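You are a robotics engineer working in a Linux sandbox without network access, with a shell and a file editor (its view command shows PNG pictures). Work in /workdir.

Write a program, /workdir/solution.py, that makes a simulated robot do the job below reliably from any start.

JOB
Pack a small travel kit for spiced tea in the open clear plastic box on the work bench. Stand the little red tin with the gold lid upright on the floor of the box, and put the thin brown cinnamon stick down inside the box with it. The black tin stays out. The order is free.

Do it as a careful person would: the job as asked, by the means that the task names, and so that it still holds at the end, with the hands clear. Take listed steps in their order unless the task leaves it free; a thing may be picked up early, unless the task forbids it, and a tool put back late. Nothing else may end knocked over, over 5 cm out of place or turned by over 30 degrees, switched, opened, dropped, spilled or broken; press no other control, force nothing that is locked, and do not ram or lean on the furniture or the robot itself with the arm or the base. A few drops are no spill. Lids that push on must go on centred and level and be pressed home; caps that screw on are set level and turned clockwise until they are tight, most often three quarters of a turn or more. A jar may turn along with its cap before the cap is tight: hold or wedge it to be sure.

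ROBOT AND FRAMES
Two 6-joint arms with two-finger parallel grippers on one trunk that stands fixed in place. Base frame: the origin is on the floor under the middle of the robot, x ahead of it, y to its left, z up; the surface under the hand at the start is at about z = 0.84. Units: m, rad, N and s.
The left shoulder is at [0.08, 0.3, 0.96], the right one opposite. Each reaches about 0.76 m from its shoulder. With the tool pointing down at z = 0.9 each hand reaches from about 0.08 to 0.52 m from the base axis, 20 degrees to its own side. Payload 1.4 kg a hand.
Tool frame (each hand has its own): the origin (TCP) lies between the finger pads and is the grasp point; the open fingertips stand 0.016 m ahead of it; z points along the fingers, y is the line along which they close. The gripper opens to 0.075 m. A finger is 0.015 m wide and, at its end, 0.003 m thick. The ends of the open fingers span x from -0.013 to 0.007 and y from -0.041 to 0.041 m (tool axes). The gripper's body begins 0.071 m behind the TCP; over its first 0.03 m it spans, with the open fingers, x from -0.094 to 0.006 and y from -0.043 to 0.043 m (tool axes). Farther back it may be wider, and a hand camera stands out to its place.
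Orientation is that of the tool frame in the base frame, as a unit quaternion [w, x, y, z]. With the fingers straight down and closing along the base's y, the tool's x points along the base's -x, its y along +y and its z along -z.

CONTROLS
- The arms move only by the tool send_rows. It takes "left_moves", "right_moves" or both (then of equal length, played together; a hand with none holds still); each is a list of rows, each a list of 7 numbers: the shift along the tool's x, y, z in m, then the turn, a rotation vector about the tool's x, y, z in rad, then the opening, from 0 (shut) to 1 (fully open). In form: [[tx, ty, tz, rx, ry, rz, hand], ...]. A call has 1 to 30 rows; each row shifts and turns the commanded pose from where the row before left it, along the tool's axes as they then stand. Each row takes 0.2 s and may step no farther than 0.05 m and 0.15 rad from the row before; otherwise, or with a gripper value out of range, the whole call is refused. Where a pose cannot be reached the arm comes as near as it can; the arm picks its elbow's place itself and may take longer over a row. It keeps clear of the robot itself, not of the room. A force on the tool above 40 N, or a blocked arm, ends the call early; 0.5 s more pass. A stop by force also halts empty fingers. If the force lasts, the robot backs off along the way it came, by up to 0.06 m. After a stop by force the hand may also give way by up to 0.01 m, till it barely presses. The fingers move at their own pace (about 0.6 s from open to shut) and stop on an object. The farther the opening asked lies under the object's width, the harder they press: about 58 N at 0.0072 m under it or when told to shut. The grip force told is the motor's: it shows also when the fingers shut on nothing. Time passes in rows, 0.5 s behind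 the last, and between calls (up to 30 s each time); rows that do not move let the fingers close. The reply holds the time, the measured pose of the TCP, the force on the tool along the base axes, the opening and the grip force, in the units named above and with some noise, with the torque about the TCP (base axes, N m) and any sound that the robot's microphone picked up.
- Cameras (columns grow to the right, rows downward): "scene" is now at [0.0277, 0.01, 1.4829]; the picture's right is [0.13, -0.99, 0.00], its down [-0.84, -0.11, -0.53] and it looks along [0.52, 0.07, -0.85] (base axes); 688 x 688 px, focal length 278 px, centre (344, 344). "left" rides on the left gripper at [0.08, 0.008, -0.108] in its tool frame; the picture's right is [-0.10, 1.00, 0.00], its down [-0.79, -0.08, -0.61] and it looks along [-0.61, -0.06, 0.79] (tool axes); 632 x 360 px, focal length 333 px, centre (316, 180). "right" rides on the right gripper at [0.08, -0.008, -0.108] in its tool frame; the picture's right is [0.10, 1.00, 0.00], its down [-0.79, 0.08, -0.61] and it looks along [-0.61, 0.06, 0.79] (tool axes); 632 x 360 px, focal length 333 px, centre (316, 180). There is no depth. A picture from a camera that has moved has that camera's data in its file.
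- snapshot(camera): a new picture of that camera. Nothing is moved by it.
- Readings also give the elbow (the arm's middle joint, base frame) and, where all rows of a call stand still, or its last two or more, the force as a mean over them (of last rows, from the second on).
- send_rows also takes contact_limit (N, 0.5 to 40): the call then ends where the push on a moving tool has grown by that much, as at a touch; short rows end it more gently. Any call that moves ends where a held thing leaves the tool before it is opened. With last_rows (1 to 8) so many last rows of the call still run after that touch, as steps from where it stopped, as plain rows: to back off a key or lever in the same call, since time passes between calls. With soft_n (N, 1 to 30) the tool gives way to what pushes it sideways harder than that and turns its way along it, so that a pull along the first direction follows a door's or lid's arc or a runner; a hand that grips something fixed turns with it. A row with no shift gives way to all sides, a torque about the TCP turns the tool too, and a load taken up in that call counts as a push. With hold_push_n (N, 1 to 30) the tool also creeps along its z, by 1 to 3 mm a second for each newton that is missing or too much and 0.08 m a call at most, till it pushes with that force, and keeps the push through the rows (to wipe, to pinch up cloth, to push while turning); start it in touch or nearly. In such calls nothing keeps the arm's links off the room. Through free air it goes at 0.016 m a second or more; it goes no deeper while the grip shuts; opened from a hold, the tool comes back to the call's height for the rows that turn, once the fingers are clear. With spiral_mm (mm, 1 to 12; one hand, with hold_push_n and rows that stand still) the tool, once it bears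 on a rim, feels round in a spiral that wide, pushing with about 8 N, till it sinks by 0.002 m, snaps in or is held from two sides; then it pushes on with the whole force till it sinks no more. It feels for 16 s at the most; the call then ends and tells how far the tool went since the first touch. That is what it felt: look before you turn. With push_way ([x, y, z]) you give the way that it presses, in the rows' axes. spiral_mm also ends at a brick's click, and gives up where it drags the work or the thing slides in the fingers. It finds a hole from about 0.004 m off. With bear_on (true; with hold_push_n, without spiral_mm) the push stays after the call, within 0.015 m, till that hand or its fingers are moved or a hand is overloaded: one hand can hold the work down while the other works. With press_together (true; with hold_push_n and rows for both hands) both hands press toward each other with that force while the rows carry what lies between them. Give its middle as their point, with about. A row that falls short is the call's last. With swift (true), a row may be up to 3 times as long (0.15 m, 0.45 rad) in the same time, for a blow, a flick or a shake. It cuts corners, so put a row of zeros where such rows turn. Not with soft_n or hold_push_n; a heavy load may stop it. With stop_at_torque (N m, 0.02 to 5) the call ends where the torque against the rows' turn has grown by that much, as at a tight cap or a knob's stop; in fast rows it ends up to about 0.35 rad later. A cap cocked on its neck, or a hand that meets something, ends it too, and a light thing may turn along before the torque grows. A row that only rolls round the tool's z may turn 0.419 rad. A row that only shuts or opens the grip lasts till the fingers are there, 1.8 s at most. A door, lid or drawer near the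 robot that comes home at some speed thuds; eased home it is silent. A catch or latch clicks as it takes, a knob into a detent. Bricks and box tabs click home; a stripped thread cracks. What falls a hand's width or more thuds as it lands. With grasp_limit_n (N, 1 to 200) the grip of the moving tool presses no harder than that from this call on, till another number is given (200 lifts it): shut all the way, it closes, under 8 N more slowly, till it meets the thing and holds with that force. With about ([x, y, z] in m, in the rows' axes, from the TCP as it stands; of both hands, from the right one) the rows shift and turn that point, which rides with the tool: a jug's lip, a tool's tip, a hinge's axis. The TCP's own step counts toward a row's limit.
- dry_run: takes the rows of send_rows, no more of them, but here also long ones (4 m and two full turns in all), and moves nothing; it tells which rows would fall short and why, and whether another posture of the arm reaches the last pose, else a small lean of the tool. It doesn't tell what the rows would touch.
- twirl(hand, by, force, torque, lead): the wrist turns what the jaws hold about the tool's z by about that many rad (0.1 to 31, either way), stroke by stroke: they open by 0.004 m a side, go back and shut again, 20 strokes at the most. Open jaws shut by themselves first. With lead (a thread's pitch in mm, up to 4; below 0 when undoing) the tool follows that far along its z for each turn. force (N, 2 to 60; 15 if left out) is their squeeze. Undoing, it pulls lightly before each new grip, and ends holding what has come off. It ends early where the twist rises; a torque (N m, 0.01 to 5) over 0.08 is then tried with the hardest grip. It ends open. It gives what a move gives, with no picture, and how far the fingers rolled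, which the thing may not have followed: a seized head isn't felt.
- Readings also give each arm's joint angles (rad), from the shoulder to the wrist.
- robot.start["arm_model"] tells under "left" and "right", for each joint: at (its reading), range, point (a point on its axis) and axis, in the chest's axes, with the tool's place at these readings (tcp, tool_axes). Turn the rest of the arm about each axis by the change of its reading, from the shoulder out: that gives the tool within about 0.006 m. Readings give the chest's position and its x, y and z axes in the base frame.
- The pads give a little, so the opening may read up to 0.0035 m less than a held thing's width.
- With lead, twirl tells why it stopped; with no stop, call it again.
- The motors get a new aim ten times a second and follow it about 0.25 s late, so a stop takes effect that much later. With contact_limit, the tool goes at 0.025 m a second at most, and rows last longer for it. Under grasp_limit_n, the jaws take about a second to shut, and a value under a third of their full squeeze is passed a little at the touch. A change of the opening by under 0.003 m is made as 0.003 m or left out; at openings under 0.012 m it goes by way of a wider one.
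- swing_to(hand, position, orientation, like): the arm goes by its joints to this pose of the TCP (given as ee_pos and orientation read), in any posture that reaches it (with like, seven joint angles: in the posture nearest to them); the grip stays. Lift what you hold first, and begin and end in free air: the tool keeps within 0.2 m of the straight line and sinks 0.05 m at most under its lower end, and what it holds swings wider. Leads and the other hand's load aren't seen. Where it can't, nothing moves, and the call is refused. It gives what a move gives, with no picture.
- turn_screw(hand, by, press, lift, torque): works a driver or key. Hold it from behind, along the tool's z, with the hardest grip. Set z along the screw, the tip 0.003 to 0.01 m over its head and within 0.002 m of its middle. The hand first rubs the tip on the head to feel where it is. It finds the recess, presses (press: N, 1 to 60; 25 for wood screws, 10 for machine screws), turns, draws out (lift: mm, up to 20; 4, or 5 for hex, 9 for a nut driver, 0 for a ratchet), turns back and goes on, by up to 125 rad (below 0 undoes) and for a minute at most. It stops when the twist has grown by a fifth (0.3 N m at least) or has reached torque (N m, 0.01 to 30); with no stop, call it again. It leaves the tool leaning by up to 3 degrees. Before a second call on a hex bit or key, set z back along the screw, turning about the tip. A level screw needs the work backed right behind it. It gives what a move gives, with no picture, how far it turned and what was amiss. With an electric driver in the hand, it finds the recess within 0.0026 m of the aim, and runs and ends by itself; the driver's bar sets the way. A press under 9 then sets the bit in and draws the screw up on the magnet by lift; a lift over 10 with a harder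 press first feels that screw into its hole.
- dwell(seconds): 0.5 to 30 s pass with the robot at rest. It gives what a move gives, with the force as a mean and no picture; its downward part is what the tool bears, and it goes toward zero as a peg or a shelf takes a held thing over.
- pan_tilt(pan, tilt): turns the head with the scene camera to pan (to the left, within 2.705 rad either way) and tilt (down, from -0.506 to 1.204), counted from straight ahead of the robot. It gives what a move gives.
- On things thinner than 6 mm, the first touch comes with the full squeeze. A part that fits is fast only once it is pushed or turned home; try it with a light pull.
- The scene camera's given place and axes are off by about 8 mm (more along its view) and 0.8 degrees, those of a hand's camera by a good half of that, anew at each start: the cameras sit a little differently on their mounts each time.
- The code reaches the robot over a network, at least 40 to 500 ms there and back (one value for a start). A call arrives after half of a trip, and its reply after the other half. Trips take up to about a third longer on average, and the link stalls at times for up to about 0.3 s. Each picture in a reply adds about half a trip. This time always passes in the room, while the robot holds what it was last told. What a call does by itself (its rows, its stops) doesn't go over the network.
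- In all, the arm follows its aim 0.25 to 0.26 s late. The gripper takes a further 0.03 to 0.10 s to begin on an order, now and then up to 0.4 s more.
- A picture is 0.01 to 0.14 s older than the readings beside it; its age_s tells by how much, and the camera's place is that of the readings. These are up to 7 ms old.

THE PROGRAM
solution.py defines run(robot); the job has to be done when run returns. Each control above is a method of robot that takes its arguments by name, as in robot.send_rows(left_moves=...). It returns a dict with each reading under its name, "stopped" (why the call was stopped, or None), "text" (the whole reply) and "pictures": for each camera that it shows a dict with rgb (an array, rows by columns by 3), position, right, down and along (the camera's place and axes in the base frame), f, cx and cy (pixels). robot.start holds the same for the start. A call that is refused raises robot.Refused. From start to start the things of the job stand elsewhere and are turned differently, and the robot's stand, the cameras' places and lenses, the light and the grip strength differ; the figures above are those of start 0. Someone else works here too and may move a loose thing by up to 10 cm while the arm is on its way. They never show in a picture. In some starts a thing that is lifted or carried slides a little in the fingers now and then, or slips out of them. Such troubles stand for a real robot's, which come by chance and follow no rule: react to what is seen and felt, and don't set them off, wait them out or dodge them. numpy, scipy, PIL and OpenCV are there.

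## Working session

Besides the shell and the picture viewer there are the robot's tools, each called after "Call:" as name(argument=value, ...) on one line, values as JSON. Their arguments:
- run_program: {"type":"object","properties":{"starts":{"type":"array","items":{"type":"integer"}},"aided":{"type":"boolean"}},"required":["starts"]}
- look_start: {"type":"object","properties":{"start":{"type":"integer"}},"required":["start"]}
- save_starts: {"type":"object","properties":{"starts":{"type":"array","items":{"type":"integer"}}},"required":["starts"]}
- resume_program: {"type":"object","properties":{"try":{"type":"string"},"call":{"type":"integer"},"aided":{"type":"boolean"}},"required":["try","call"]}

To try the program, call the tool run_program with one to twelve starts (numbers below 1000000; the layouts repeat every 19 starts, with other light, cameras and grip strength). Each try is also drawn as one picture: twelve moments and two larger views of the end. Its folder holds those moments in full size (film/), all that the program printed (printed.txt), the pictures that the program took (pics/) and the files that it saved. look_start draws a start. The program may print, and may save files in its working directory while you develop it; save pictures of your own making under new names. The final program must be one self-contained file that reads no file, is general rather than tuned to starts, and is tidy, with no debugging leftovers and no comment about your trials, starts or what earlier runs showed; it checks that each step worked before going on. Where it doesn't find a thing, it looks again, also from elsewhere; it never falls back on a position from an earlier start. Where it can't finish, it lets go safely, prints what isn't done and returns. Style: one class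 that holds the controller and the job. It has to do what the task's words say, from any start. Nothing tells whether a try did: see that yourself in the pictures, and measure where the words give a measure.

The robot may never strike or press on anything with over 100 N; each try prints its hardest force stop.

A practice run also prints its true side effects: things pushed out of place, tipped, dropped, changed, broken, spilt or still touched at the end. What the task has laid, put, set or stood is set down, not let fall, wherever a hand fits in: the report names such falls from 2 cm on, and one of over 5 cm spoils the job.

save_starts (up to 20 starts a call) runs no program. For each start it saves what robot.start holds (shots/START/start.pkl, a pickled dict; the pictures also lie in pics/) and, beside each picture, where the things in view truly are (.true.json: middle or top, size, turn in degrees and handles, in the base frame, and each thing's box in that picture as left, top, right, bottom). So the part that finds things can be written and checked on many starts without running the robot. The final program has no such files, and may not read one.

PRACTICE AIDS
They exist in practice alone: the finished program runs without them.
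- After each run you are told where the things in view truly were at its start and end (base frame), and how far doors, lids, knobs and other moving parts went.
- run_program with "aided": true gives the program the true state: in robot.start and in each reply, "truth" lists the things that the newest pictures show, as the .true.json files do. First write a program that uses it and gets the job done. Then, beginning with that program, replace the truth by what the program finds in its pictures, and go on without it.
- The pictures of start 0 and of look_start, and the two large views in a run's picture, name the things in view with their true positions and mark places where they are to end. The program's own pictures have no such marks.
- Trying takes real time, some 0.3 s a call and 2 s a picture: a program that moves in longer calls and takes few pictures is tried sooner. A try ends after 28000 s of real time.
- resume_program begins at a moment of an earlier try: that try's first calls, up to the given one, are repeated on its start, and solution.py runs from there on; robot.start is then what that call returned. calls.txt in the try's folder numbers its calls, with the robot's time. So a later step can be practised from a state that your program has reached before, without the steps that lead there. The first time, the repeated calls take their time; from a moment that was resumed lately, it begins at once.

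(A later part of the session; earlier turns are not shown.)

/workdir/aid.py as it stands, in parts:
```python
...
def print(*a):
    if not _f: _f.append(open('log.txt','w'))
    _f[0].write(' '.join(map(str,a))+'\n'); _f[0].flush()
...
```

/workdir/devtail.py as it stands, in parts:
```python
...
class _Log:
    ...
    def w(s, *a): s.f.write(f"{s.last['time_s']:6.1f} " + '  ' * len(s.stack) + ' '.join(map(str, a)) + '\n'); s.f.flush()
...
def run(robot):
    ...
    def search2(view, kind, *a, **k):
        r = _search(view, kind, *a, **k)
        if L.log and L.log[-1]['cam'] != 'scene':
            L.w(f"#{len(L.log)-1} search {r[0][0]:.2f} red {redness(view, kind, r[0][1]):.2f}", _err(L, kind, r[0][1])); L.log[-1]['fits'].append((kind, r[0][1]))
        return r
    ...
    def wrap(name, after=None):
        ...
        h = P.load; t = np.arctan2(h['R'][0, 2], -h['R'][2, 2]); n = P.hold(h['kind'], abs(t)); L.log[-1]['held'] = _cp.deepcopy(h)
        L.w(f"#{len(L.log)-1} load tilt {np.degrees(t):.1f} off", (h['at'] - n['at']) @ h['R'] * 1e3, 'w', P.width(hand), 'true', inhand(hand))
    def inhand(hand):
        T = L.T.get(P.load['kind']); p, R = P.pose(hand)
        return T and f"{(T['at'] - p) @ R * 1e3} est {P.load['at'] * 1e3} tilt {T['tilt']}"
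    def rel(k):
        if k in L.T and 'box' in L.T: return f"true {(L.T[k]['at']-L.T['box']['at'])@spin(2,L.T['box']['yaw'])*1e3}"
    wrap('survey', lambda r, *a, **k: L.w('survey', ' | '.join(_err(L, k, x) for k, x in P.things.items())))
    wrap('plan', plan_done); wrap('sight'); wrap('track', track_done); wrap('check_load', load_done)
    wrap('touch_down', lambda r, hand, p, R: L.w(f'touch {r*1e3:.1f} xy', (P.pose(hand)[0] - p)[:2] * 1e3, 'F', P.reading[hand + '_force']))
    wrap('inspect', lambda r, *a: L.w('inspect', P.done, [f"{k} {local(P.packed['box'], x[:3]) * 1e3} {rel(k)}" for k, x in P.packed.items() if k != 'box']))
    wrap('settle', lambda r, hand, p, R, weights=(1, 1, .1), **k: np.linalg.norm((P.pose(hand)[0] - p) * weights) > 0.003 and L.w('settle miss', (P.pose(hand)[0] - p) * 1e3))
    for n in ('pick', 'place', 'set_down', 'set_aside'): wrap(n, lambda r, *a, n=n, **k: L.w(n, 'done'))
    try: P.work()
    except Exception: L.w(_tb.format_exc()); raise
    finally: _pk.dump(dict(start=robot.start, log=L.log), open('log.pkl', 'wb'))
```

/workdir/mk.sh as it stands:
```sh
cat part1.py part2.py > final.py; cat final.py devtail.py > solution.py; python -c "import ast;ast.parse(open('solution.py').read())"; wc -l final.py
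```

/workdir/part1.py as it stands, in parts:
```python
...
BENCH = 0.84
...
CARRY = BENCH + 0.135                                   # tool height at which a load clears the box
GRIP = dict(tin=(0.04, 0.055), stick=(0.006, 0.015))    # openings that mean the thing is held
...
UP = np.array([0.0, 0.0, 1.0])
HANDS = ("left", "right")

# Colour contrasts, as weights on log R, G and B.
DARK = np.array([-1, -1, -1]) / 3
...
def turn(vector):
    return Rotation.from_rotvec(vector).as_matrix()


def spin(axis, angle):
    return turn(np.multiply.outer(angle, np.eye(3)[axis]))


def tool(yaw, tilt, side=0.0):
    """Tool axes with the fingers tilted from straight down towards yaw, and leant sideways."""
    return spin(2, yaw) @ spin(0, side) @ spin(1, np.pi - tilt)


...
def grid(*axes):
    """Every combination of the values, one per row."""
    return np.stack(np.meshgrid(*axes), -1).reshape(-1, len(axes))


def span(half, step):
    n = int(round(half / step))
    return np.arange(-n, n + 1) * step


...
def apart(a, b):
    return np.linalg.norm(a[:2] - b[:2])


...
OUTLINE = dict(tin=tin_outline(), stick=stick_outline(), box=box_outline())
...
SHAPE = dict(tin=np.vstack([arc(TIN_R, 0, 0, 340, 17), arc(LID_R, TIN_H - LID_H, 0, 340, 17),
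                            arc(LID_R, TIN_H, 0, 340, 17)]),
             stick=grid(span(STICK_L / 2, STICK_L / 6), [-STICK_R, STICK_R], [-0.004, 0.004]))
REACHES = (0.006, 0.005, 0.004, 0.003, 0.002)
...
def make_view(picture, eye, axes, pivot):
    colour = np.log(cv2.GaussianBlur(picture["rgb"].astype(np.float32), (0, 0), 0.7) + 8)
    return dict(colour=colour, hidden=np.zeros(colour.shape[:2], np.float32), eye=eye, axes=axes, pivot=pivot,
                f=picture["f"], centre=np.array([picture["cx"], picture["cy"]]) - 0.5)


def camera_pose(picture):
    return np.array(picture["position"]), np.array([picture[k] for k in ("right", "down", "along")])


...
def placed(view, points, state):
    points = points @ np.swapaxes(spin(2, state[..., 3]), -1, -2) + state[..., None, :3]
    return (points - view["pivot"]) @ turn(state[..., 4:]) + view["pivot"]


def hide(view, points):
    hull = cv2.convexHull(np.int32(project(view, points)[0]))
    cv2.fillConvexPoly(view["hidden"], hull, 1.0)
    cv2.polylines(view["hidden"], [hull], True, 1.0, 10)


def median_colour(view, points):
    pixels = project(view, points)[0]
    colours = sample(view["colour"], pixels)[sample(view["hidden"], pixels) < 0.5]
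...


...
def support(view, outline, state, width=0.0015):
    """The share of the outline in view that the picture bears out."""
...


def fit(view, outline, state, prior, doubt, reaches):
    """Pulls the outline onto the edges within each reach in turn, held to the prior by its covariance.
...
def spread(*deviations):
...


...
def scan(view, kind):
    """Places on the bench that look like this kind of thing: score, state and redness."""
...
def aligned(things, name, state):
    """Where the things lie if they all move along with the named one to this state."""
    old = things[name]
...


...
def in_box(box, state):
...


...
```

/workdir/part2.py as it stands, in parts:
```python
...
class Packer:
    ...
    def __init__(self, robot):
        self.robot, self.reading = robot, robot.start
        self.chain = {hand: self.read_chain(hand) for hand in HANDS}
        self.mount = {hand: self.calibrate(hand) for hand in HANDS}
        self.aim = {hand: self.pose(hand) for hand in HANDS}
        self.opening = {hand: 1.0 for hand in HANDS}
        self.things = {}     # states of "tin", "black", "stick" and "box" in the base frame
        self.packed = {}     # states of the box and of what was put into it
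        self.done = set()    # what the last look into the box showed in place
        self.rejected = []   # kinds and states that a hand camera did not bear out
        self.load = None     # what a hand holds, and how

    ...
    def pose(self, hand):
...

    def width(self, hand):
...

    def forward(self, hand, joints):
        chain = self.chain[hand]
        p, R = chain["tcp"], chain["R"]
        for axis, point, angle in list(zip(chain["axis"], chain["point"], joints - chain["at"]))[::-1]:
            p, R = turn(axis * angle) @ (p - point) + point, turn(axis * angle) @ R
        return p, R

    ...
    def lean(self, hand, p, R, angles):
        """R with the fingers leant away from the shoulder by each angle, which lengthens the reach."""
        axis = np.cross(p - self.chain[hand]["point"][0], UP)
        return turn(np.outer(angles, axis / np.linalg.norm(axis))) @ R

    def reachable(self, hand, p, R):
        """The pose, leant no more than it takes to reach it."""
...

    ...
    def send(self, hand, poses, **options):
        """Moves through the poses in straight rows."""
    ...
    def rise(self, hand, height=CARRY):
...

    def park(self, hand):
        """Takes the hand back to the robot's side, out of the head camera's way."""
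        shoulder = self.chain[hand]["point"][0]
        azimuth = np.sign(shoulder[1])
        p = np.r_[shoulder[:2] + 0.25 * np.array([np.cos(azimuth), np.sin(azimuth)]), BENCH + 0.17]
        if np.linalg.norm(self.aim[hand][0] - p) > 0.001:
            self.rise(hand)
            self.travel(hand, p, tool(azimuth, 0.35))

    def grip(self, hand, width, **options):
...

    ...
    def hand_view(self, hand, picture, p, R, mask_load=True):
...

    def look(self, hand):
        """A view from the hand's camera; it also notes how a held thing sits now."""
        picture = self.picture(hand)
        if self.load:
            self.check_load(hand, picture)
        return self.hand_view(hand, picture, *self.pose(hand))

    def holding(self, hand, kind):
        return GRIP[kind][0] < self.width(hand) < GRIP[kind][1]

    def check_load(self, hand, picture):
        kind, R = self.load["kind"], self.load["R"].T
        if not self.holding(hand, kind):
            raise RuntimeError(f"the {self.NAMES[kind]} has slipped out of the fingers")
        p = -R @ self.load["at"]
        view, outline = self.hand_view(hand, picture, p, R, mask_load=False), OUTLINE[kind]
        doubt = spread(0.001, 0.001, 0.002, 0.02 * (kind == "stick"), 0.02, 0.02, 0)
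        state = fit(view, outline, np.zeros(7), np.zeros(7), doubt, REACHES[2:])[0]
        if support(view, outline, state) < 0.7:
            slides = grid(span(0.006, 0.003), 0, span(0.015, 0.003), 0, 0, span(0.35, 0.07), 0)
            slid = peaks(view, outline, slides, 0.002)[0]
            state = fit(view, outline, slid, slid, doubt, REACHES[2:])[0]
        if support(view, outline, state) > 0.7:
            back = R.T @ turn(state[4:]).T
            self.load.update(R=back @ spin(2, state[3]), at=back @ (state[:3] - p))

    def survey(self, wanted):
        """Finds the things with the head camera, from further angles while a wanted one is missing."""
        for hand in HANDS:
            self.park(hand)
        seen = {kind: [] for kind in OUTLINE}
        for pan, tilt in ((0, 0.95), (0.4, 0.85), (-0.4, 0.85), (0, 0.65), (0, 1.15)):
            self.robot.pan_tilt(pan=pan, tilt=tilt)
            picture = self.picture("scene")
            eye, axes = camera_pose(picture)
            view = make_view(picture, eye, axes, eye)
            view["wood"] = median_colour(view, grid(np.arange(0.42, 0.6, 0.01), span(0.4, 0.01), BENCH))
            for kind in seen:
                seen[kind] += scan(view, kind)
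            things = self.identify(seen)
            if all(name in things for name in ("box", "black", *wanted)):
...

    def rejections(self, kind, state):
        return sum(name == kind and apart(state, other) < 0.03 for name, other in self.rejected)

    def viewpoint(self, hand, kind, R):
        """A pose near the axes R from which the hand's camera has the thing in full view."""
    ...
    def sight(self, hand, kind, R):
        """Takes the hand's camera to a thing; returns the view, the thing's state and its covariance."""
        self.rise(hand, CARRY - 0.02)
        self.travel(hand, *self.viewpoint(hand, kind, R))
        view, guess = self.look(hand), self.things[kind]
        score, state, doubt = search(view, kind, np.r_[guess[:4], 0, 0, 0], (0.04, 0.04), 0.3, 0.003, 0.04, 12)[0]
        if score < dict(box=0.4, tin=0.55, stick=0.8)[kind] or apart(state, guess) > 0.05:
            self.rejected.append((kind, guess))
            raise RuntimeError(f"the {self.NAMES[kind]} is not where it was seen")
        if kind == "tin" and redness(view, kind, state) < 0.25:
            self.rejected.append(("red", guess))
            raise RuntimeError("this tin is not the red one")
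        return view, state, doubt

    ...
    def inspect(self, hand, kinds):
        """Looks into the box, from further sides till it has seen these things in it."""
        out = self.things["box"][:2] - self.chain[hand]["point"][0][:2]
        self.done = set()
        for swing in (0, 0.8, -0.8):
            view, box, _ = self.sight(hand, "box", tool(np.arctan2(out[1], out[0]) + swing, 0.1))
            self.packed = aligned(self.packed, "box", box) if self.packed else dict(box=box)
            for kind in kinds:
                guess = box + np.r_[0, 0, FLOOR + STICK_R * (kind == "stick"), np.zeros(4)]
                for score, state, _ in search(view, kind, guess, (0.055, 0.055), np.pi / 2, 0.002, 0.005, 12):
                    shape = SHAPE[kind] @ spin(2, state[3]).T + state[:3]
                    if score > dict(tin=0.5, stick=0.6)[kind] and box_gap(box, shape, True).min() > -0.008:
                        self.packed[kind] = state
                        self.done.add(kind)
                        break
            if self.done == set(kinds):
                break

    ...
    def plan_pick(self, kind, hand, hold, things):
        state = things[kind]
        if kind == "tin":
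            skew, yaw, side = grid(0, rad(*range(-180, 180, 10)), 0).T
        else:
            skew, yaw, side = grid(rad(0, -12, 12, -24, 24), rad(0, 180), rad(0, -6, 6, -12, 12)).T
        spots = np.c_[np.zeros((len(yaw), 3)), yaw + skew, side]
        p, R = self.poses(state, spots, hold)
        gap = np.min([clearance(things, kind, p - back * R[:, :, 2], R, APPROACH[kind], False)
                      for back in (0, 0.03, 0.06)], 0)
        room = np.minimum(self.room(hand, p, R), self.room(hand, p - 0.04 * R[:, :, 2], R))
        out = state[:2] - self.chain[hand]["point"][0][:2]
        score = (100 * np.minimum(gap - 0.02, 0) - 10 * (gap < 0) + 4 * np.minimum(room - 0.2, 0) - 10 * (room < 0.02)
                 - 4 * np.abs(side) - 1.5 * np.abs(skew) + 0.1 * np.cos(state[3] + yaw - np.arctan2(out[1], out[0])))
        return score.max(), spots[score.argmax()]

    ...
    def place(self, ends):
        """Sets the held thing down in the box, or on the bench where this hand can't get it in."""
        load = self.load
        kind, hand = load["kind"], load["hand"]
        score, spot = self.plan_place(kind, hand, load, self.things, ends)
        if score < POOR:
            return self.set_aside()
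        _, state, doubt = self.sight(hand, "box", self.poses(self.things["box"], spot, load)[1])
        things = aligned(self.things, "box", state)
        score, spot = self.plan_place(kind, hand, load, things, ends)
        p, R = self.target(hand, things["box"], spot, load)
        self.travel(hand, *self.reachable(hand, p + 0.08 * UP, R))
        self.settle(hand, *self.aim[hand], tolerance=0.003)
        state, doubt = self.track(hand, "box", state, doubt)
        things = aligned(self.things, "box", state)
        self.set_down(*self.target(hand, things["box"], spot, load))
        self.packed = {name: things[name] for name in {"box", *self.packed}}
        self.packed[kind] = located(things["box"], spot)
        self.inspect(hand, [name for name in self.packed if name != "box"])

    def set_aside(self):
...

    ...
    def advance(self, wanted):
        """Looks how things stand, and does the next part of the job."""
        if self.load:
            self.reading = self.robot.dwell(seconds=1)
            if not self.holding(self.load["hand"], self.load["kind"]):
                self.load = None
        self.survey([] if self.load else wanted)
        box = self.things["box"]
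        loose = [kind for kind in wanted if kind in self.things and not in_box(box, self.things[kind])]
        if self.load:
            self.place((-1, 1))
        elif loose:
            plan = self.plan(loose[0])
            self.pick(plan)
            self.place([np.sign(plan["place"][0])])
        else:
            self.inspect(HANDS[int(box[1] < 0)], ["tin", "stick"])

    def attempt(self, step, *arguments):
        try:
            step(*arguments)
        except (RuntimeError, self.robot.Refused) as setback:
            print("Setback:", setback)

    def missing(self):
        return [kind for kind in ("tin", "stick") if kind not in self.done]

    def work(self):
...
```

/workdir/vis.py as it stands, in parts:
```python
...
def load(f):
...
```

```bash
cd /workdir && cp part2.py part2_v2.py && python - <<'EOF'
s=open('part2.py').read()
def rep(a,b):
    global s
    assert a in s,a
    s=s.replace(a,b)
def between(a,b,new):
    global s
    i=s.index(a); j=s.index(b,i); s=s[:i]+new+s[j:]
between('    def look(self','    def rejections','''    def look(self, hand):
        """A view from the hand's camera, after a check on what the hand holds."""
        picture = self.picture(hand)
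        if self.load and not self.holding(hand, self.load["kind"]):
            raise RuntimeError(f"the {self.NAMES[self.load['kind']]} has slipped out of the fingers")
        if self.load and self.load["kind"] == "tin":
            self.reseat(hand, picture)
        return self.hand_view(hand, picture, *self.pose(hand))

    def reseat(self, hand, picture):
        """Notes how the tin sits in the fingers now, in case it has slid."""
        R = self.load["R"].T
        p = -R @ self.load["at"]
        view, outline = self.hand_view(hand, picture, p, R, mask_load=False), OUTLINE["tin"]
        slides = grid(span(0.009, 0.003), 0, span(0.015, 0.003), 0, 0, span(0.28, 0.07), 0)
        cost = 10 * np.linalg.norm(slides[:, :3], axis=1) + 0.5 * np.abs(slides[:, 5])
        state = slides[(support(view, outline, slides, 0.002) - cost).argmax()]
        state = fit(view, outline, state, state, spread(0.001, 0.001, 0.002, 0, 0.02, 0.02, 0), REACHES[2:])[0]
        if support(view, outline, state) > 0.7:
            back = R.T @ turn(state[4:]).T
            self.load.update(R=back, at=back @ (state[:3] - p))

    def overviews(self):
        """Views of the whole bench: from the head at several angles, then from the hands if they are empty."""
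        for pan, tilt in ((0, 0.95), (0.4, 0.85), (-0.4, 0.85), (0, 0.65)):
            self.robot.pan_tilt(pan=pan, tilt=tilt)
            picture = self.picture("scene")
            eye, axes = camera_pose(picture)
            view = make_view(picture, eye, axes, eye)
            view["wood"] = median_colour(view, grid(np.arange(0.42, 0.6, 0.01), span(0.4, 0.01), BENCH))
            yield view
        for hand in () if self.load else HANDS:
            views, side = [], np.sign(self.shoulder(hand)[1])
            self.opening[hand] = 1.0
            for y in (0.3, 0.08):
                self.travel(hand, *self.reachable(hand, np.array([0.42, side * y, BENCH + 0.2]), tool(0, 0)))
                views.append(self.look(hand))
            self.park(hand)
            yield from views

    def survey(self, wanted):
        """Finds the things on the bench, looking again from elsewhere while a wanted one is missing."""
        for hand in HANDS:
            self.park(hand)
        things = {}
        for view in self.overviews():
            for box, _ in [(things["box"], 0)] if things else self.candidates(view, "box", None)[:1]:
                things = self.identify(view, box) | things
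            if all(name in things for name in ("box", *wanted)):
                break
        if not things:
            raise RuntimeError("the box is not to be seen")
        self.things = things

    def candidates(self, view, kind, box):
        """The state and redness of each place outside the box that looks like this kind of thing, best first."""
        least = dict(box=0.3, tin=0.65, stick=0.7)[kind] + 0.15 * (kind != "box" and kind in self.packed)
        found = [(score - 0.3 * self.rejections(kind, state), state, red) for score, state, red in scan(view, kind)
                 if score > least and self.rejections(kind, state) < 3 and (box is None or not in_box(box, state))]
        places = []
        for _, state, red in sorted(found, key=lambda item: -item[0]):
            if all(apart(state, other) > 0.04 for other, _ in places):
                places.append((state, red))
        return places

    def identify(self, view, box):
        """The states of the things, given the box's. Of two tins the redder is the red one."""
        things = aligned(self.packed, "box", box) if self.packed else dict(box=box)
        settled = self.done | ({self.load["kind"]} if self.load else set())
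        if "stick" not in settled:
            for state, _ in self.candidates(view, "stick", box)[:1]:
                things["stick"] = state
        for state, red in sorted(self.candidates(view, "tin", box)[:2], key=lambda item: -item[1]):
            if "tin" not in settled and red > 0.05 and not self.rejections("red", state):
                things["tin"] = state
                settled.add("tin")
            else:
                things["black"] = state
        return things

''')
rep('''    def forward(self''','''    def holding(self, hand, kind):
        return GRIP[kind][0] < self.width(hand) < GRIP[kind][1]

    def shoulder(self, hand):
        return self.chain[hand]["point"][0]

    def heading(self, hand, point):
        return np.arctan2(*(point[:2] - self.shoulder(hand)[:2])[::-1])

    def forward(self''')
rep('''        out = self.things["box"][:2] - self.chain[hand]["point"][0][:2]
        self.done''','''        self.done''')
rep('tool(np.arctan2(out[1], out[0]) + swing, 0.1)','tool(self.heading(hand, self.things["box"]) + swing, 0.1)')
rep('''        out = state[:2] - self.chain[hand]["point"][0][:2]
''','')
rep('np.arctan2(out[1], out[0])))','self.heading(hand, state)))')
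rep('axis = np.cross(p - self.chain[hand]["point"][0], UP)','axis = np.cross(p - self.shoulder(hand), UP)')
rep('shoulder = self.chain[hand]["point"][0]\n        azimuth','shoulder = self.shoulder(hand)\n        azimuth')
rep('''        self.rise(hand, CARRY - 0.02)
        self.travel(hand, *self.viewpoint(hand, kind, R))
        view, guess = self.look(hand), self.things[kind]
''','''        guess = self.things[kind]
        swing = (0, 0.4, -0.4)[self.rejections(kind, guess) % 3]
        self.rise(hand, CARRY - 0.02)
        self.travel(hand, *self.viewpoint(hand, kind, spin(2, swing) @ R))
        view = self.look(hand)
''')
rep('''                        self.done.add(kind)
''','''                        self.done.add(kind)
                        hide(view, placed(view, SHAPE[kind], state))
''')
rep('''        if self.load:
            self.reading = self.robot.dwell(seconds=1)
            if not self.holding(self.load["hand"], self.load["kind"]):
                self.load = None
        self.survey''','''        self.survey''')
rep('''            print("Setback:", setback)
''','''            print("Setback:", setback)
            self.reading = self.robot.dwell(seconds=1)
            if self.load and not self.holding(self.load["hand"], self.load["kind"]):
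                self.load = None
''')
rep('''        if self.load:
            self.attempt(self.set_aside)
''','''        for _ in range(3):
            if self.load:
                self.attempt(self.set_aside)
''')
rep('[name for name in self.packed if name != "box"]','[name for name in GOODS if name in self.packed]')
rep('["tin", "stick"])','GOODS)')
rep('[kind for kind in ("tin", "stick") if','[kind for kind in GOODS if')
open('part2.py','w').write(s)
s=open('part1.py').read()
rep('HANDS = ("left", "right")\n','HANDS = ("left", "right")\nGOODS = ("tin", "stick")\n')
open('part1.py','w').write(s)
s=open('devtail.py').read()
rep("wrap('check_load', load_done)","wrap('reseat', load_done)")
rep("        if L.log and L.log[-1]['cam'] != 'scene':","        if L.log and L.log[-1]['cam'] != 'scene' and 'survey' not in L.stack:")
rep("    try: P.work()","    if '_inject' in g: _inject(P, L, g)\n    try: P.work()")
open('devtail.py','w').write(s)
EOF
cat > inject.py <<'EOF'

# fault injection, chosen by layout
def _inject(P, L, g):
    y = L.T['box']['at'][1]; once = set()
    def first(k):
        if k in once: return False
        once.add(k); return True
    def near(v): return abs(y - v) < 0.0015
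    if near(0.014) or near(0.279):      # the head camera misses the stick / the tins
        kind = 'stick' if near(0.014) else 'tin'; sc = g['scan']
        g['scan'] = lambda view, k: [] if k == kind and view['colour'].shape[0] > 500 else sc(view, k)
    if near(0.142) or near(0.211):      # each thing is set aside once
        pl = P.place
        P.place = lambda ends: P.set_aside() if first(P.load['kind']) else pl(ends)
    if near(0.001) or near(0.028):      # each thing falls once from carrying height, over the bench / near the box
        name = 'rise' if near(0.001) else 'viewpoint'; tr = P.travel
        def travel(hand, p, R):
            if P.load and near(0.001) and first(P.load['kind']): drop(hand)
            tr(hand, p, R)
            if P.load and near(0.028) and first(P.load['kind']): drop(hand)
        def drop(hand):
            L.w('PRINT drop'); P.grip(hand, P.width(hand) + 0.006); P.send(hand, [P.aim[hand]] * 3); P.grip(hand, 0)
        P.travel = travel
EOF
sh mk.sh; cat inject.py >> solution.py
```

```text
933 final.py
```

Call:
run_program(starts=[5,13,6,0,3,7], aided=true)

```text
start 5: the program ran to its end; ended at 784 s after 305 calls; force stops 0; side effects: none; picture: runs/015_start5/film.png
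truly, at the start (base frame, m): rooibos tea caddy middle [0.481, -0.15, 0.861], turned 90.0 degrees; food box top [0.5, 0.014, 0.844], turned -168.0 degrees; cinnamon stick middle [0.385, 0.123, 0.846], turned -157.0 degrees; food box middle [0.5, 0.014, 0.87], turned -168.0 degrees; lid middle [0.481, -0.26, 0.88], turned 90.0 degrees; black tea caddy middle [0.481, -0.26, 0.861], turned 90.0 degrees; lid middle [0.481, -0.15, 0.88], turned 90.0 degrees; garlic clove middle [0.66, -0.515, 0.847], turned 90.0 degrees; granite mortar middle [0.73, -0.4, 0.878], turned -90.0 degrees; coffee bean jar middle [0.73, 0.4, 0.89], turned -90.0 degrees; pestle middle [0.75, -0.285, 0.912], turned 90.0 degrees; soda flask middle [0.75, 0.315, 0.93], turned -90.0 degrees; coffee mill crank middle [0.58, 0.598, 0.996], turned to -0.0 degrees (shut 0.0, open 360.0); air release button middle [0.75, -0.14, 0.944], slid to -0.0 (shut 0.0, open 0.003); vacuum canister lid middle [0.746, -0.1, 0.934], turned to -0.0 degrees (shut 0.0, open 100.0); vacuum canister middle [0.75, -0.1, 0.883], turned -90.0 degrees
truly, at the end (base frame, m): rooibos tea caddy middle [0.465, 0.006, 0.865], turned 176.0 degrees; food box top [0.499, 0.013, 0.844], turned -168.0 degrees; cinnamon stick middle [0.385, 0.123, 0.846], turned -157.0 degrees; food box middle [0.499, 0.013, 0.87], turned -168.0 degrees; lid middle [0.481, -0.26, 0.88], turned 90.0 degrees; coffee mill crank middle [0.58, 0.598, 0.996], turned to -0.0 degrees (shut 0.0, open 360.0); black tea caddy middle [0.481, -0.26, 0.861], turned 90.0 degrees
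truly, parts that move: coffee mill crank turns from 0 (shut) to 360 (open) degrees: -0 at the start, -0 to -0 on the way, -0 at the end; air release button slides from 0 (shut) to 3 (open) mm: -0 at the start, -0 to -0 on the way, -0 at the end; vacuum canister lid turns from 0 (shut) to 100 (open) degrees: -0 at the start, -0 to -0 on the way, -0 at the end; vacuum canister pump slides from 0 (shut) to 40 (open) mm: -0 at the start, -0 to -0 on the way, -0 at the end; soda sealing head turns from 0 (shut) to 80 (open) degrees: 0.2 at the start, 0.2 to 0.2 on the way, 0.2 at the end; nutcracker ram slides from -2 (shut) to 38 (open) mm: 0 at the start, 0 to 0 on the way, 0 at the end; nutcracker lever turns from 0 (shut) to 90 (open) degrees: -0 at the start, -0 to -0 on the way, -0 at the end
Setback: the cinnamon stick is not where it was seen
Setback: the cinnamon stick is not where it was seen
Setback: the cinnamon stick is not where it was seen
Not done: the cinnamon stick was not seen in place in the box.

start 13: the program ran to its end; ended at 174 s after 118 calls; force stops 0; side effects: none; picture: runs/015_start13/film.png
truly, at the start (base frame, m): rooibos tea caddy middle [0.54, 0.096, 0.861], turned 90.0 degrees; food box top [0.548, 0.279, 0.844], turned -142.0 degrees; cinnamon stick middle [0.468, 0.481, 0.846], turned -79.0 degrees; food box middle [0.548, 0.279, 0.87], turned -142.0 degrees; lid middle [0.54, 0.096, 0.88], turned 90.0 degrees; lid middle [0.54, -0.014, 0.88], turned 90.0 degrees; black tea caddy middle [0.54, -0.014, 0.861], turned 90.0 degrees; granite mortar middle [0.73, -0.35, 0.878], turned -90.0 degrees; pestle middle [0.75, -0.235, 0.912], turned 90.0 degrees; soda flask middle [0.75, 0.365, 0.93], turned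 -90.0 degrees; sauce dish middle [0.66, 0.55, 0.854], turned 90.0 degrees; coffee bean jar middle [0.73, 0.45, 0.89], turned -90.0 degrees; coffee mill crank middle [0.58, 0.648, 0.996], turned to -0.0 degrees (shut 0.0, open 360.0); soda siphon stand middle [0.768, 0.23, 0.995], turned -90.0 degrees; vacuum canister lid middle [0.746, -0.05, 0.934], turned to -0.0 degrees (shut 0.0, open 100.0); vacuum canister middle [0.75, -0.05, 0.883], turned -90.0 degrees
truly, at the end (base frame, m): rooibos tea caddy middle [0.574, 0.291, 0.865], turned 72.0 degrees; food box top [0.548, 0.279, 0.844], turned -141.0 degrees; cinnamon stick middle [0.517, 0.266, 0.85], turned -35.0 degrees; food box middle [0.548, 0.279, 0.87], turned -141.0 degrees; coffee mill crank middle [0.58, 0.648, 0.996], turned to -0.0 degrees (shut 0.0, open 360.0)
truly, parts that move: coffee mill crank turns from 0 (shut) to 360 (open) degrees: -0 at the start, -0 to -0 on the way, -0 at the end; vacuum canister lid turns from 0 (shut) to 100 (open) degrees: -0 at the start, -0 to -0 on the way, -0 at the end; soda sealing head turns from 0 (shut) to 80 (open) degrees: 0.2 at the start, 0.2 to 0.2 on the way, 0.2 at the end; vacuum canister pump slides from 0 (shut) to 40 (open) mm: -0 at the start, -0 to -0 on the way, -0 at the end; air release button slides from 0 (shut) to 3 (open) mm: -0 at the start, -0 to -0 on the way, -0 at the end
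Done: the red tin and the cinnamon stick are in the box.

start 6: the program ran to its end; ended at 305 s after 213 calls; force stops 0; side effects: none; picture: runs/015_start6/film.png
truly, at the start (base frame, m): rooibos tea caddy middle [0.54, 0.036, 0.861], turned 90.0 degrees; food box top [0.423, 0.142, 0.844], turned 69.0 degrees; cinnamon stick middle [0.405, 0.324, 0.846], turned 174.0 degrees; food box middle [0.423, 0.142, 0.87], turned 69.0 degrees; lid middle [0.54, -0.074, 0.88], turned 90.0 degrees; black tea caddy middle [0.54, -0.074, 0.861], turned 90.0 degrees; lid middle [0.54, 0.036, 0.88], turned 90.0 degrees; sauce dish middle [0.66, 0.5, 0.854], turned 90.0 degrees; garlic clove middle [0.66, -0.515, 0.847], turned 90.0 degrees; granite mortar middle [0.73, -0.4, 0.878], turned -90.0 degrees; coffee bean jar middle [0.73, 0.4, 0.89], turned -90.0 degrees; pestle middle [0.75, -0.285, 0.912], turned 90.0 degrees; soda flask middle [0.75, 0.315, 0.93], turned -90.0 degrees; coffee mill crank middle [0.58, 0.598, 0.996], turned to -0.0 degrees (shut 0.0, open 360.0); air release button middle [0.75, -0.14, 0.944], slid to -0.0 (shut 0.0, open 0.003); vacuum canister lid middle [0.746, -0.1, 0.934], turned to -0.0 degrees (shut 0.0, open 100.0)
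truly, at the end (base frame, m): rooibos tea caddy middle [0.419, 0.11, 0.865], turned 135.0 degrees; food box top [0.423, 0.143, 0.844], turned 69.0 degrees; cinnamon stick middle [0.436, 0.168, 0.85], turned -48.0 degrees; food box middle [0.423, 0.143, 0.87], turned 69.0 degrees; coffee mill crank middle [0.58, 0.598, 0.996], turned to -0.0 degrees (shut 0.0, open 360.0)
truly, parts that move: coffee mill crank turns from 0 (shut) to 360 (open) degrees: -0 at the start, -0 to -0 on the way, -0 at the end; air release button slides from 0 (shut) to 3 (open) mm: -0 at the start, -0 to -0 on the way, -0 at the end; vacuum canister lid turns from 0 (shut) to 100 (open) degrees: -0 at the start, -0 to -0 on the way, -0 at the end; vacuum canister pump slides from 0 (shut) to 40 (open) mm: -0 at the start, -0 to -0 on the way, -0 at the end; soda sealing head turns from 0 (shut) to 80 (open) degrees: 0.2 at the start, 0.2 to 0.2 on the way, 0.2 at the end
Done: the red tin and the cinnamon stick are in the box.

start 0: the program ran to its end; ended at 364 s after 203 calls; force stops 0; side effects: none; picture: runs/015_start0/film.png
truly, at the start (base frame, m): rooibos tea caddy middle [0.59, 0.011, 0.861], turned 90.0 degrees; food box middle [0.588, 0.211, 0.87], turned -52.0 degrees; lid middle [0.59, -0.099, 0.88], turned 90.0 degrees; black tea caddy middle [0.59, -0.099, 0.861], turned 90.0 degrees; lid middle [0.59, 0.011, 0.88], turned 90.0 degrees; coffee mill crank middle [0.63, 0.598, 0.996], turned to -0.0 degrees (shut 0.0, open 360.0); granite mortar middle [0.78, -0.4, 0.878], turned -90.0 degrees; coffee bean jar middle [0.78, 0.4, 0.89], turned -90.0 degrees; pestle middle [0.8, -0.285, 0.912], turned 90.0 degrees; soda flask middle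 [0.8, 0.315, 0.93], turned -90.0 degrees
truly, at the end (base frame, m): rooibos tea caddy middle [0.615, 0.184, 0.865], turned 84.0 degrees; food box top [0.588, 0.206, 0.844], turned -52.0 degrees; cinnamon stick middle [0.568, 0.225, 0.85], turned -151.0 degrees; food box middle [0.588, 0.206, 0.87], turned -52.0 degrees; coffee mill crank middle [0.63, 0.598, 0.996], turned to -0.0 degrees (shut 0.0, open 360.0)
truly, parts that move: coffee mill crank turns from 0 (shut) to 360 (open) degrees: -0 at the start, -0 to -0 on the way, -0 at the end; vacuum canister lid turns from 0 (shut) to 100 (open) degrees: -0 at the start, -0 to -0 on the way, -0 at the end; soda sealing head turns from 0 (shut) to 80 (open) degrees: 0.2 at the start, 0.2 to 0.2 on the way, 0.2 at the end; vacuum canister pump slides from 0 (shut) to 40 (open) mm: -0 at the start, -0 to -0 on the way, -0 at the end; air release button slides from 0 (shut) to 3 (open) mm: -0 at the start, -0 to -0 on the way, -0 at the end
Done: the red tin and the cinnamon stick are in the box.

start 3: the program ran to its end; ended at 280 s after 175 calls; force stops 0; side effects: none; picture: runs/015_start3/film.png
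truly, at the start (base frame, m): rooibos tea caddy middle [0.445, -0.15, 0.861], turned 90.0 degrees; food box top [0.508, 0.001, 0.844], turned 84.0 degrees; cinnamon stick middle [0.494, 0.149, 0.846], turned -54.0 degrees; food box middle [0.508, 0.001, 0.87], turned 84.0 degrees; lid middle [0.445, -0.26, 0.88], turned 90.0 degrees; black tea caddy middle [0.445, -0.26, 0.861], turned 90.0 degrees; lid middle [0.445, -0.15, 0.88], turned 90.0 degrees; sauce dish middle [0.66, 0.5, 0.854], turned 90.0 degrees; coffee bean jar middle [0.73, 0.4, 0.89], turned -90.0 degrees; soda flask middle [0.75, 0.315, 0.93], turned -90.0 degrees; coffee mill crank middle [0.58, 0.598, 0.996], turned to -0.0 degrees (shut 0.0, open 360.0); soda siphon stand middle [0.768, 0.18, 0.995], turned -90.0 degrees; granite mortar middle [0.73, -0.4, 0.878], turned -90.0 degrees; pestle middle [0.75, -0.285, 0.912], turned 90.0 degrees
truly, at the end (base frame, m): rooibos tea caddy middle [0.511, -0.033, 0.865], turned 61.0 degrees; food box top [0.509, 0.001, 0.844], turned 83.0 degrees; cinnamon stick middle [0.519, 0.031, 0.85], turned -169.0 degrees; food box middle [0.509, 0.001, 0.87], turned 83.0 degrees; lid middle [0.445, -0.26, 0.88], turned 90.0 degrees; black tea caddy middle [0.445, -0.26, 0.861], turned 90.0 degrees; coffee mill crank middle [0.58, 0.598, 0.996], turned to -0.0 degrees (shut 0.0, open 360.0)
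truly, parts that move: coffee mill crank turns from 0 (shut) to 360 (open) degrees: -0 at the start, -0 to -0 on the way, -0 at the end; soda sealing head turns from 0 (shut) to 80 (open) degrees: 0.2 at the start, 0.2 to 0.2 on the way, 0.2 at the end; vacuum canister lid turns from 0 (shut) to 100 (open) degrees: -0 at the start, -0 to -0 on the way, -0 at the end; vacuum canister pump slides from 0 (shut) to 40 (open) mm: -0 at the start, -0 to -0 on the way, -0 at the end; nutcracker ram slides from -2 (shut) to 38 (open) mm: 0 at the start, 0 to 0 on the way, 0 at the end; air release button slides from 0 (shut) to 3 (open) mm: -0 at the start, -0 to -0 on the way, -0 at the end
Setback: the red tin has slipped out of the fingers
Setback: the cinnamon stick has slipped out of the fingers
Done: the red tin and the cinnamon stick are in the box.

start 7: the program ran to its end; ended at 436 s after 169 calls; force stops 0; side effects: rooibos tea caddy tipped; cinnamon stick on the floor; rooibos tea caddy was dropped, not set down; picture: runs/015_start7/film.png
truly, at the start (base frame, m): rooibos tea caddy middle [0.54, -0.111, 0.861], turned 90.0 degrees; food box top [0.437, 0.028, 0.844], turned 22.0 degrees; cinnamon stick middle [0.6, 0.159, 0.846], turned -147.0 degrees; food box middle [0.437, 0.028, 0.87], turned 22.0 degrees; lid middle [0.54, -0.221, 0.88], turned 90.0 degrees; black tea caddy middle [0.54, -0.221, 0.861], turned 90.0 degrees; lid middle [0.54, -0.111, 0.88], turned 90.0 degrees; coffee mill crank middle [0.58, 0.548, 0.996], turned to -0.0 degrees (shut 0.0, open 360.0); coffee bean jar middle [0.73, 0.35, 0.89], turned -90.0 degrees; soda flask middle [0.75, 0.265, 0.93], turned -90.0 degrees; pestle middle [0.75, -0.335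, 0.912], turned 90.0 degrees; granite mortar middle [0.73, -0.45, 0.878], turned -90.0 degrees; garlic clove middle [0.66, -0.565, 0.847], turned 90.0 degrees; vacuum canister lid middle [0.746, -0.15, 0.934], turned to -0.0 degrees (shut 0.0, open 100.0); vacuum canister middle [0.75, -0.15, 0.883], turned -90.0 degrees; garlic clove middle [0.7, -0.561, 0.847], turned 120.0 degrees
truly, at the end (base frame, m): rooibos tea caddy middle [0.504, -0.071, 0.864], turned -112.0 degrees; food box top [0.51, 0.027, 0.844], turned 21.0 degrees; food box middle [0.51, 0.027, 0.87], turned 21.0 degrees; coffee mill crank middle [0.579, 0.548, 0.996], turned to 2.7 degrees (shut 0.0, open 360.0)
truly, parts that move: coffee mill crank turns from 0 (shut) to 360 (open) degrees: -0 at the start, -0 to 2.7 on the way, 2.7 at the end; vacuum canister lid turns from 0 (shut) to 100 (open) degrees: -0 at the start, -0 to -0 on the way, -0 at the end; vacuum canister pump slides from 0 (shut) to 40 (open) mm: -0 at the start, -0 to -0 on the way, -0 at the end; soda sealing head turns from 0 (shut) to 80 (open) degrees: 0.2 at the start, 0.2 to 0.2 on the way, 0.2 at the end; air release button slides from 0 (shut) to 3 (open) mm: -0 at the start, -0 to -0 on the way, -0 at the end
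Setback: the red tin has slipped out of the fingers
Setback: the red tin is not where it was seen
Setback: the red tin is not where it was seen
Setback: the red tin is not where it was seen
Setback: the red tin is not where it was seen
Setback: the red tin is not where it was seen
Setback: the red tin is not where it was seen
Setback: this tin is not the red one
Setback: the cinnamon stick has slipped out of the fingers
Setback: the cinnamon stick is not where it was seen
Not done: the red tin was not seen in place in the box.
Not done: the cinnamon stick was not seen in place in the box.
```

```bash
cd /workdir && for d in runs/015_start{5,7}; do echo $d; grep "survey\|PRINT\|TRUTH\|plan\|search" $d/log.txt | grep -v "search .* box \|search .* w\[.*stick" | sed 's/  */ /g; s/ pick \[.*//' | cut -c1-170 | head -48; done; grep -c . runs/015_start13/log.txt; grep "survey" runs/015_start13/log.txt runs/015_start{0,6}/log.txt | cut -c1-200
```

```text
runs/015_start5
 42.1 survey box [-14.1 -8.4 -4.4] 0.1° | stick [ 284.4 -623.3 -0.4] 69.8° | tin [-12.9 -5.9 -0.2] | black [-12.5 -3.9 -1.3]
 42.1 plan tin right score -1.1 tilt 22
 52.2 #6 search 0.90 red 0.61 tin [ 2.4 -0.2 2.8] w[-3.7 2.8]
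 110.5 #12 search 0.47 red 0.01 tin [ 7.5 1.5 -0.2] w[-4.9 2.2]
 115.0 #13 search 0.62 red 0.03 tin [2.4 6. 2.2] w[-4.9 0.9]
 155.8 survey box [-14.1 -8.2 -4.4] -0.1° | tin [-13.8 -7.2 -4.5] | stick [ 286. -623.8 -0.5] 71.2° | black [-12.5 -3.7 -1.3]
 155.8 plan stick right score -2.1 tilt 42
 165.5 #20 search 0.23 red -0.01 stick [ 252.9 -658.9 -0.4] 75.9°
 165.5 PRINT Setback: the cinnamon stick is not where it was seen
 203.6 survey box [-12.4 -7.5 -4.5] -0.2° | tin [-12.1 -6.5 -4.7] | stick [ 281.7 -623. -0.4] 71.8° | black [-12.7 -3.9 -1.2]
 203.6 plan stick right score -2.1 tilt 42
 213.1 #27 search 0.28 red -0.01 stick [ 254.6 -656.2 -0.4] -80.3° w[ 0.2 -0.1]
 213.1 PRINT Setback: the cinnamon stick is not where it was seen
 251.4 survey box [-13.8 -7.9 -4.4] -0.1° | tin [-13.5 -7. -4.5] | stick [ 284.2 -623.1 -0.4] 69.4° | black [-12.7 -3.9 -1.3]
 251.4 plan stick right score -2.1 tilt 42
 260.2 #34 search 0.25 red -0.07 stick [ 309.4 -647.4 -0.4] 69.4°
 260.2 PRINT Setback: the cinnamon stick is not where it was seen
 319.5 survey box [-12.7 -7.4 -4.7] -0.2° | tin [-12.4 -6.4 -4.8] | black [-12.7 -3.9 -1.3]
 331.7 #43 search 0.69 red 0.09 tin [ 3.4 4.2 -2. ] w[-1.1 -1.5]
 331.7 #43 search 0.19 red -0.07 stick [171.5 -99.2 1.5] 81.1° w[-1.1 -1.5]
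 336.1 #44 search 0.77 red -0.13 tin [ 3. 4.7 -4. ] w[-1.9 -0.2]
 336.1 #44 search 0.25 red -0.09 stick [116.2 -62. -0.8] 80.6° w[-1.8 -0.1]
 342.7 #45 search 0.67 red 0.10 tin [ 2.5 6.5 -1.8] w[-0.5 -0.6]
 342.7 #45 search 0.19 red -0.02 stick [133.5 -79.3 1.1] 80.0° w[-0.4 -0.6]
 405.2 survey box [-13.6 -8.1 -4.6] -0.2° | tin [-12.3 -9. -4. ] | black [-12.5 -3.9 -1.3]
 417.4 #54 search 0.70 red 0.06 tin [ 2.9 4.5 -2.3] w[-1. -1.1]
 417.4 #54 search 0.18 red -0.03 stick [105.6 -92.4 0. ] 78.1° w[-0.9 -1.1]
 422.0 #55 search 0.75 red -0.13 tin [ 3.1 4.9 -4.3] w[-1.9 -0.2]
 422.0 #55 search 0.26 red -0.07 stick [ 66.9 -128.5 -1.5] 66.1° w[-1.8 -0. ]
 428.5 #56 search 0.67 red 0.11 tin [ 3. 6.9 -1.5] w[-0.7 -0.7]
 428.5 #56 search 0.20 red -0.04 stick [171.6 -91.2 1.3] 82.0° w[-0.5 -0.8]
 491.4 survey box [-13.6 -8.1 -4.5] -0.1° | tin [-12.5 -8.7 -3.8] | black [-12.6 -3.7 -1.2]
 503.6 #65 search 0.70 red 0.07 tin [ 3.3 4. -2.2] w[-1.2 -1.3]
 503.6 #65 search 0.17 red -0.04 stick [102.8 -93.6 1.2] 79.3° w[-1.1 -1.4]
 508.2 #66 search 0.74 red -0.14 tin [ 2.6 4.6 -3.7] w[-1.8 -0.1]
 508.2 #66 search 0.25 red -0.09 stick [116.6 -61.7 -0.7] 80.4° w[-1.7 0. ]
 514.7 #67 search 0.67 red 0.12 tin [ 2.7 6.6 -1.7] w[-0.6 -0.8]
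 514.7 #67 search 0.19 red -0.01 stick [128.1 -80.9 1.3] 80.1° w[-0.5 -0.8]
 577.1 survey box [-14. -8.1 -4.3] -0.1° | tin [-12.8 -8.9 -3.9] | black [-12.5 -3.7 -1.2]
 589.2 #76 search 0.69 red 0.07 tin [ 2.9 4.1 -1.2] w[-1.1 -1.3]
 589.2 #76 search 0.19 red -0.05 stick [170. -99. 1.8] 80.1° w[-1.1 -1.4]
 593.7 #77 search 0.73 red -0.13 tin [ 3.1 4.6 -4.1] w[-1.9 -0.4]
 593.7 #77 search 0.27 red -0.07 stick [ 66.3 -129.3 -1.2] 63.2° w[-1.8 -0.2]
 600.2 #78 search 0.68 red 0.04 tin [ 2.9 6.8 -1.8] w[-0.5 -0.7]
 600.2 #78 search 0.22 red -0.03 stick [170.4 -91.6 1.2] 81.5° w[-0.4 -0.6]
 662.9 survey box [-13.9 -8. -4.4] -0.3° | tin [-12.5 -8.8 -3.8] | black [-12.4 -4. -1.2]
 675.2 #87 search 0.69 red 0.06 tin [ 3.6 4.4 -1.8] w[-1.1 -1.5]
 675.2 #87 search 0.19 red -0.05 stick [170.1 -98.8 1.5] 81.3° w[-1.1 -1.5]
runs/015_start7
 14.6 survey box [-7.1 -0.6 0.1] 0.4° | stick [-7.7 1.4 -0.7] -0.7° | tin [-1.7 1. -0.4] | black [ 0.1 -0.3 -0.3]
 14.6 plan tin right score -0.8 tilt 22
 27.6 #1 search 0.85 red 0.65 tin [-0.7 -6.2 -3.6] w[-0.5 -3.3]
 55.6 PRINT drop
 62.4 PRINT Setback: the red tin has slipped out of the fingers
 76.5 survey box [-7.6 -0.6 0.5] 0.3° | stick [-8. 1.5 -0.7] -0.4° | tin [-9.4 0.8 5.3] | black [ 0.2 -0.4 -0.3]
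 76.5 plan tin right score -0.8 tilt 22
 89.1 #7 search 0.44 red -0.20 tin [-57.9 -40.6 5.6]
 89.1 PRINT Setback: the red tin is not where it was seen
 102.2 survey box [-7.5 -0.6 0.5] -0.1° | stick [-8.6 2.3 -0.7] 0.7° | tin [128.6 616.2 4.7] | black [ 0.3 -0.4 -0.3]
 102.2 plan tin left score -2.5 tilt 37
 111.6 #9 search 0.44 red 0.67 tin [160.3 660.2 2.8] w[3.8 0. ]
 111.6 PRINT Setback: the red tin is not where it was seen
 121.8 survey box [-7.5 -0.7 -0.1] 0.2° | stick [-7.8 1.4 -0.7] -0.4° | tin [-8.7 0.9 5.2] | black [ 0.1 -0.4 -0.3]
 121.8 plan tin right score -0.8 tilt 22
 133.9 #11 search 0.45 red 0.03 tin [-20.2 -20.5 4.3] w[-0.4 -1.1]
 133.9 PRINT Setback: the red tin is not where it was seen
 147.1 survey box [-7.5 -0.6 0.3] 0.0° | stick [-7.9 1.5 -0.7] -0.7° | tin [127.8 616.5 4.7] | black [ 0.1 -0.5 -0.3]
 147.1 plan tin left score -2.4 tilt 37
 157.2 #13 search 0.46 red 0.49 tin [100.4 654.6 4.5] w[-1.6 -2. ]
 157.2 PRINT Setback: the red tin is not where it was seen
 167.8 survey box [-7.5 -0.8 0.2] -0.2° | stick [-8. 1.3 -0.7] -0.0° | tin [-9.3 1. 5.4] | black [ 0.2 -0.4 -0.3]
 167.8 plan tin right score -0.8 tilt 22
 180.5 #15 search 0.47 red 0.09 tin [-30.5 -12. 2.7] w[-3. -3.9]
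 180.5 PRINT Setback: the red tin is not where it was seen
 194.6 survey box [-7.5 -0.8 0.5] -0.1° | stick [-8. 1.2 -0.7] -0.2° | tin [124.4 615.5 4.7] | black [ 0.3 -0.4 -0.3]
 194.6 plan tin left score -2.2 tilt 37
 204.2 #17 search 0.28 red 0.01 tin [ 81.1 645.9 5.6] w[-2.9 3. ]
 204.2 PRINT Setback: the red tin is not where it was seen
 214.4 survey box [-7.5 -0.8 0.5] 0.8° | stick [-8. 1.3 -0.7] -0.6° | tin [ 36.2 -150.3 4.7]
 214.4 plan tin right score -0.8 tilt 22
 224.8 #19 search 0.93 red 0.05 tin [ 41.3 -152.8 -1.2] w[-0.9 -4.7]
 224.8 PRINT Setback: this tin is not the red one
 290.7 survey box [-7.6 -0.7 0.6] -0.1° | stick [-8. 1.5 -0.7] -0.5° | black [ 0.3 -0.4 -0.4]
 290.7 plan stick left score -0.1 tilt 27
 302.8 #28 search 1.00 red 0.30 stick [-0.4 -3.9 1.2] 0.7° w[1. 0.6]
 335.8 PRINT drop
 340.2 PRINT Setback: the cinnamon stick has slipped out of the fingers
 409.8 survey box [-7.3 -0.5 -0.1] 0.6° | stick [809.3 953.5 839.3] -85.8° | black [ 0.4 -0.1 -0.3]
 409.8 plan stick right score -0.2 tilt 17
 423.0 >> TRUTH box moved [73. -1. 0.] to [510. 27. 840.] tilt 0
 423.0 #41 search 0.67 red 0.42 stick [814.2 944.4 838.9] 87.7° w[-0.6 -1.3]
 423.0 PRINT Setback: the cinnamon stick is not where it was seen
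 436.3 PRINT Not done: the red tin was not seen in place in the box.
 436.3 PRINT Not done: the cinnamon stick was not seen in place in the box.
36
runs/015_start13/log.txt:  43.1 survey box [ 1.8 -6.   0.2] 2.4° | stick [ 1.9 -4.  -0.6] 0.8° | tin [-2.8 -5.2  0.6] | black [-3.9 -7.8 -0.8]
runs/015_start13/log.txt: 104.3 survey box [ 2.2 -6.1  0. ] 2.2° | tin [ 4.9 -5.8 -2.2] | stick [ 1.5 -4.2 -0.5] 0.6°
runs/015_start0/log.txt:  14.8 survey box [10.9 -1.5 -1.3] -0.4° | stick [13.4 -0.3 -0.7] 0.2° | tin [11.3 -0.3 -0.2] | black [11.2  0.4 -0.4]
runs/015_start0/log.txt:  90.5 survey box [10.8 -1.5 -1.2] -0.4° | stick [13.4 -0.2 -0.7] 0.4° | tin [10.3  0.6  0.1] | black [11.3  0.4 -0.4]
runs/015_start0/log.txt: 181.0 survey box [11.4 -1.2 -1.3] 0.1° | tin [15.3 -1.2 -3.1] | stick [13.4 -0.3 -0.7] 0.2° | black [11.3  0.4 -0.4]
runs/015_start0/log.txt: 270.5 survey box [11.5 -1.2 -1.3] 0.1° | tin [15.4 -1.2 -3.1] | stick [ 9.5  0.4 -0.8] -0.1° | black [11.3  0.3 -0.4]
runs/015_start6/log.txt:  13.5 survey box [ -6.3 -15.4  -1.1] -0.2° | stick [ -4.9 -14.7  -0.8] -0.0° | tin [ -3.8 -13.2  -0.3] | black [ -3.4 -12.8  -0.2]
runs/015_start6/log.txt:  86.0 survey box [ -6.3 -15.5  -1.4] -0.1° | stick [ -4.6 -15.   -0.8] -0.2° | tin [ -2.9 -11.2  -0.2] | black [ -3.4 -12.7  -0.2]
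runs/015_start6/log.txt: 147.0 survey box [ -6.4 -15.9  -0.9] -0.2° | tin [ -5.  -16.3  -1.3] | stick [ -4.7 -14.8  -0.8] -0.2° | black [ -3.5 -12.7  -0.1]
runs/015_start6/log.txt: 218.6 survey box [ -6.5 -16.1  -0.9] -0.2° | tin [ -5.2 -16.4  -1.3] | stick [ -3.8 -11.4  -0.8] -0.9° | black [ -3.4 -12.7  -0.2]
```

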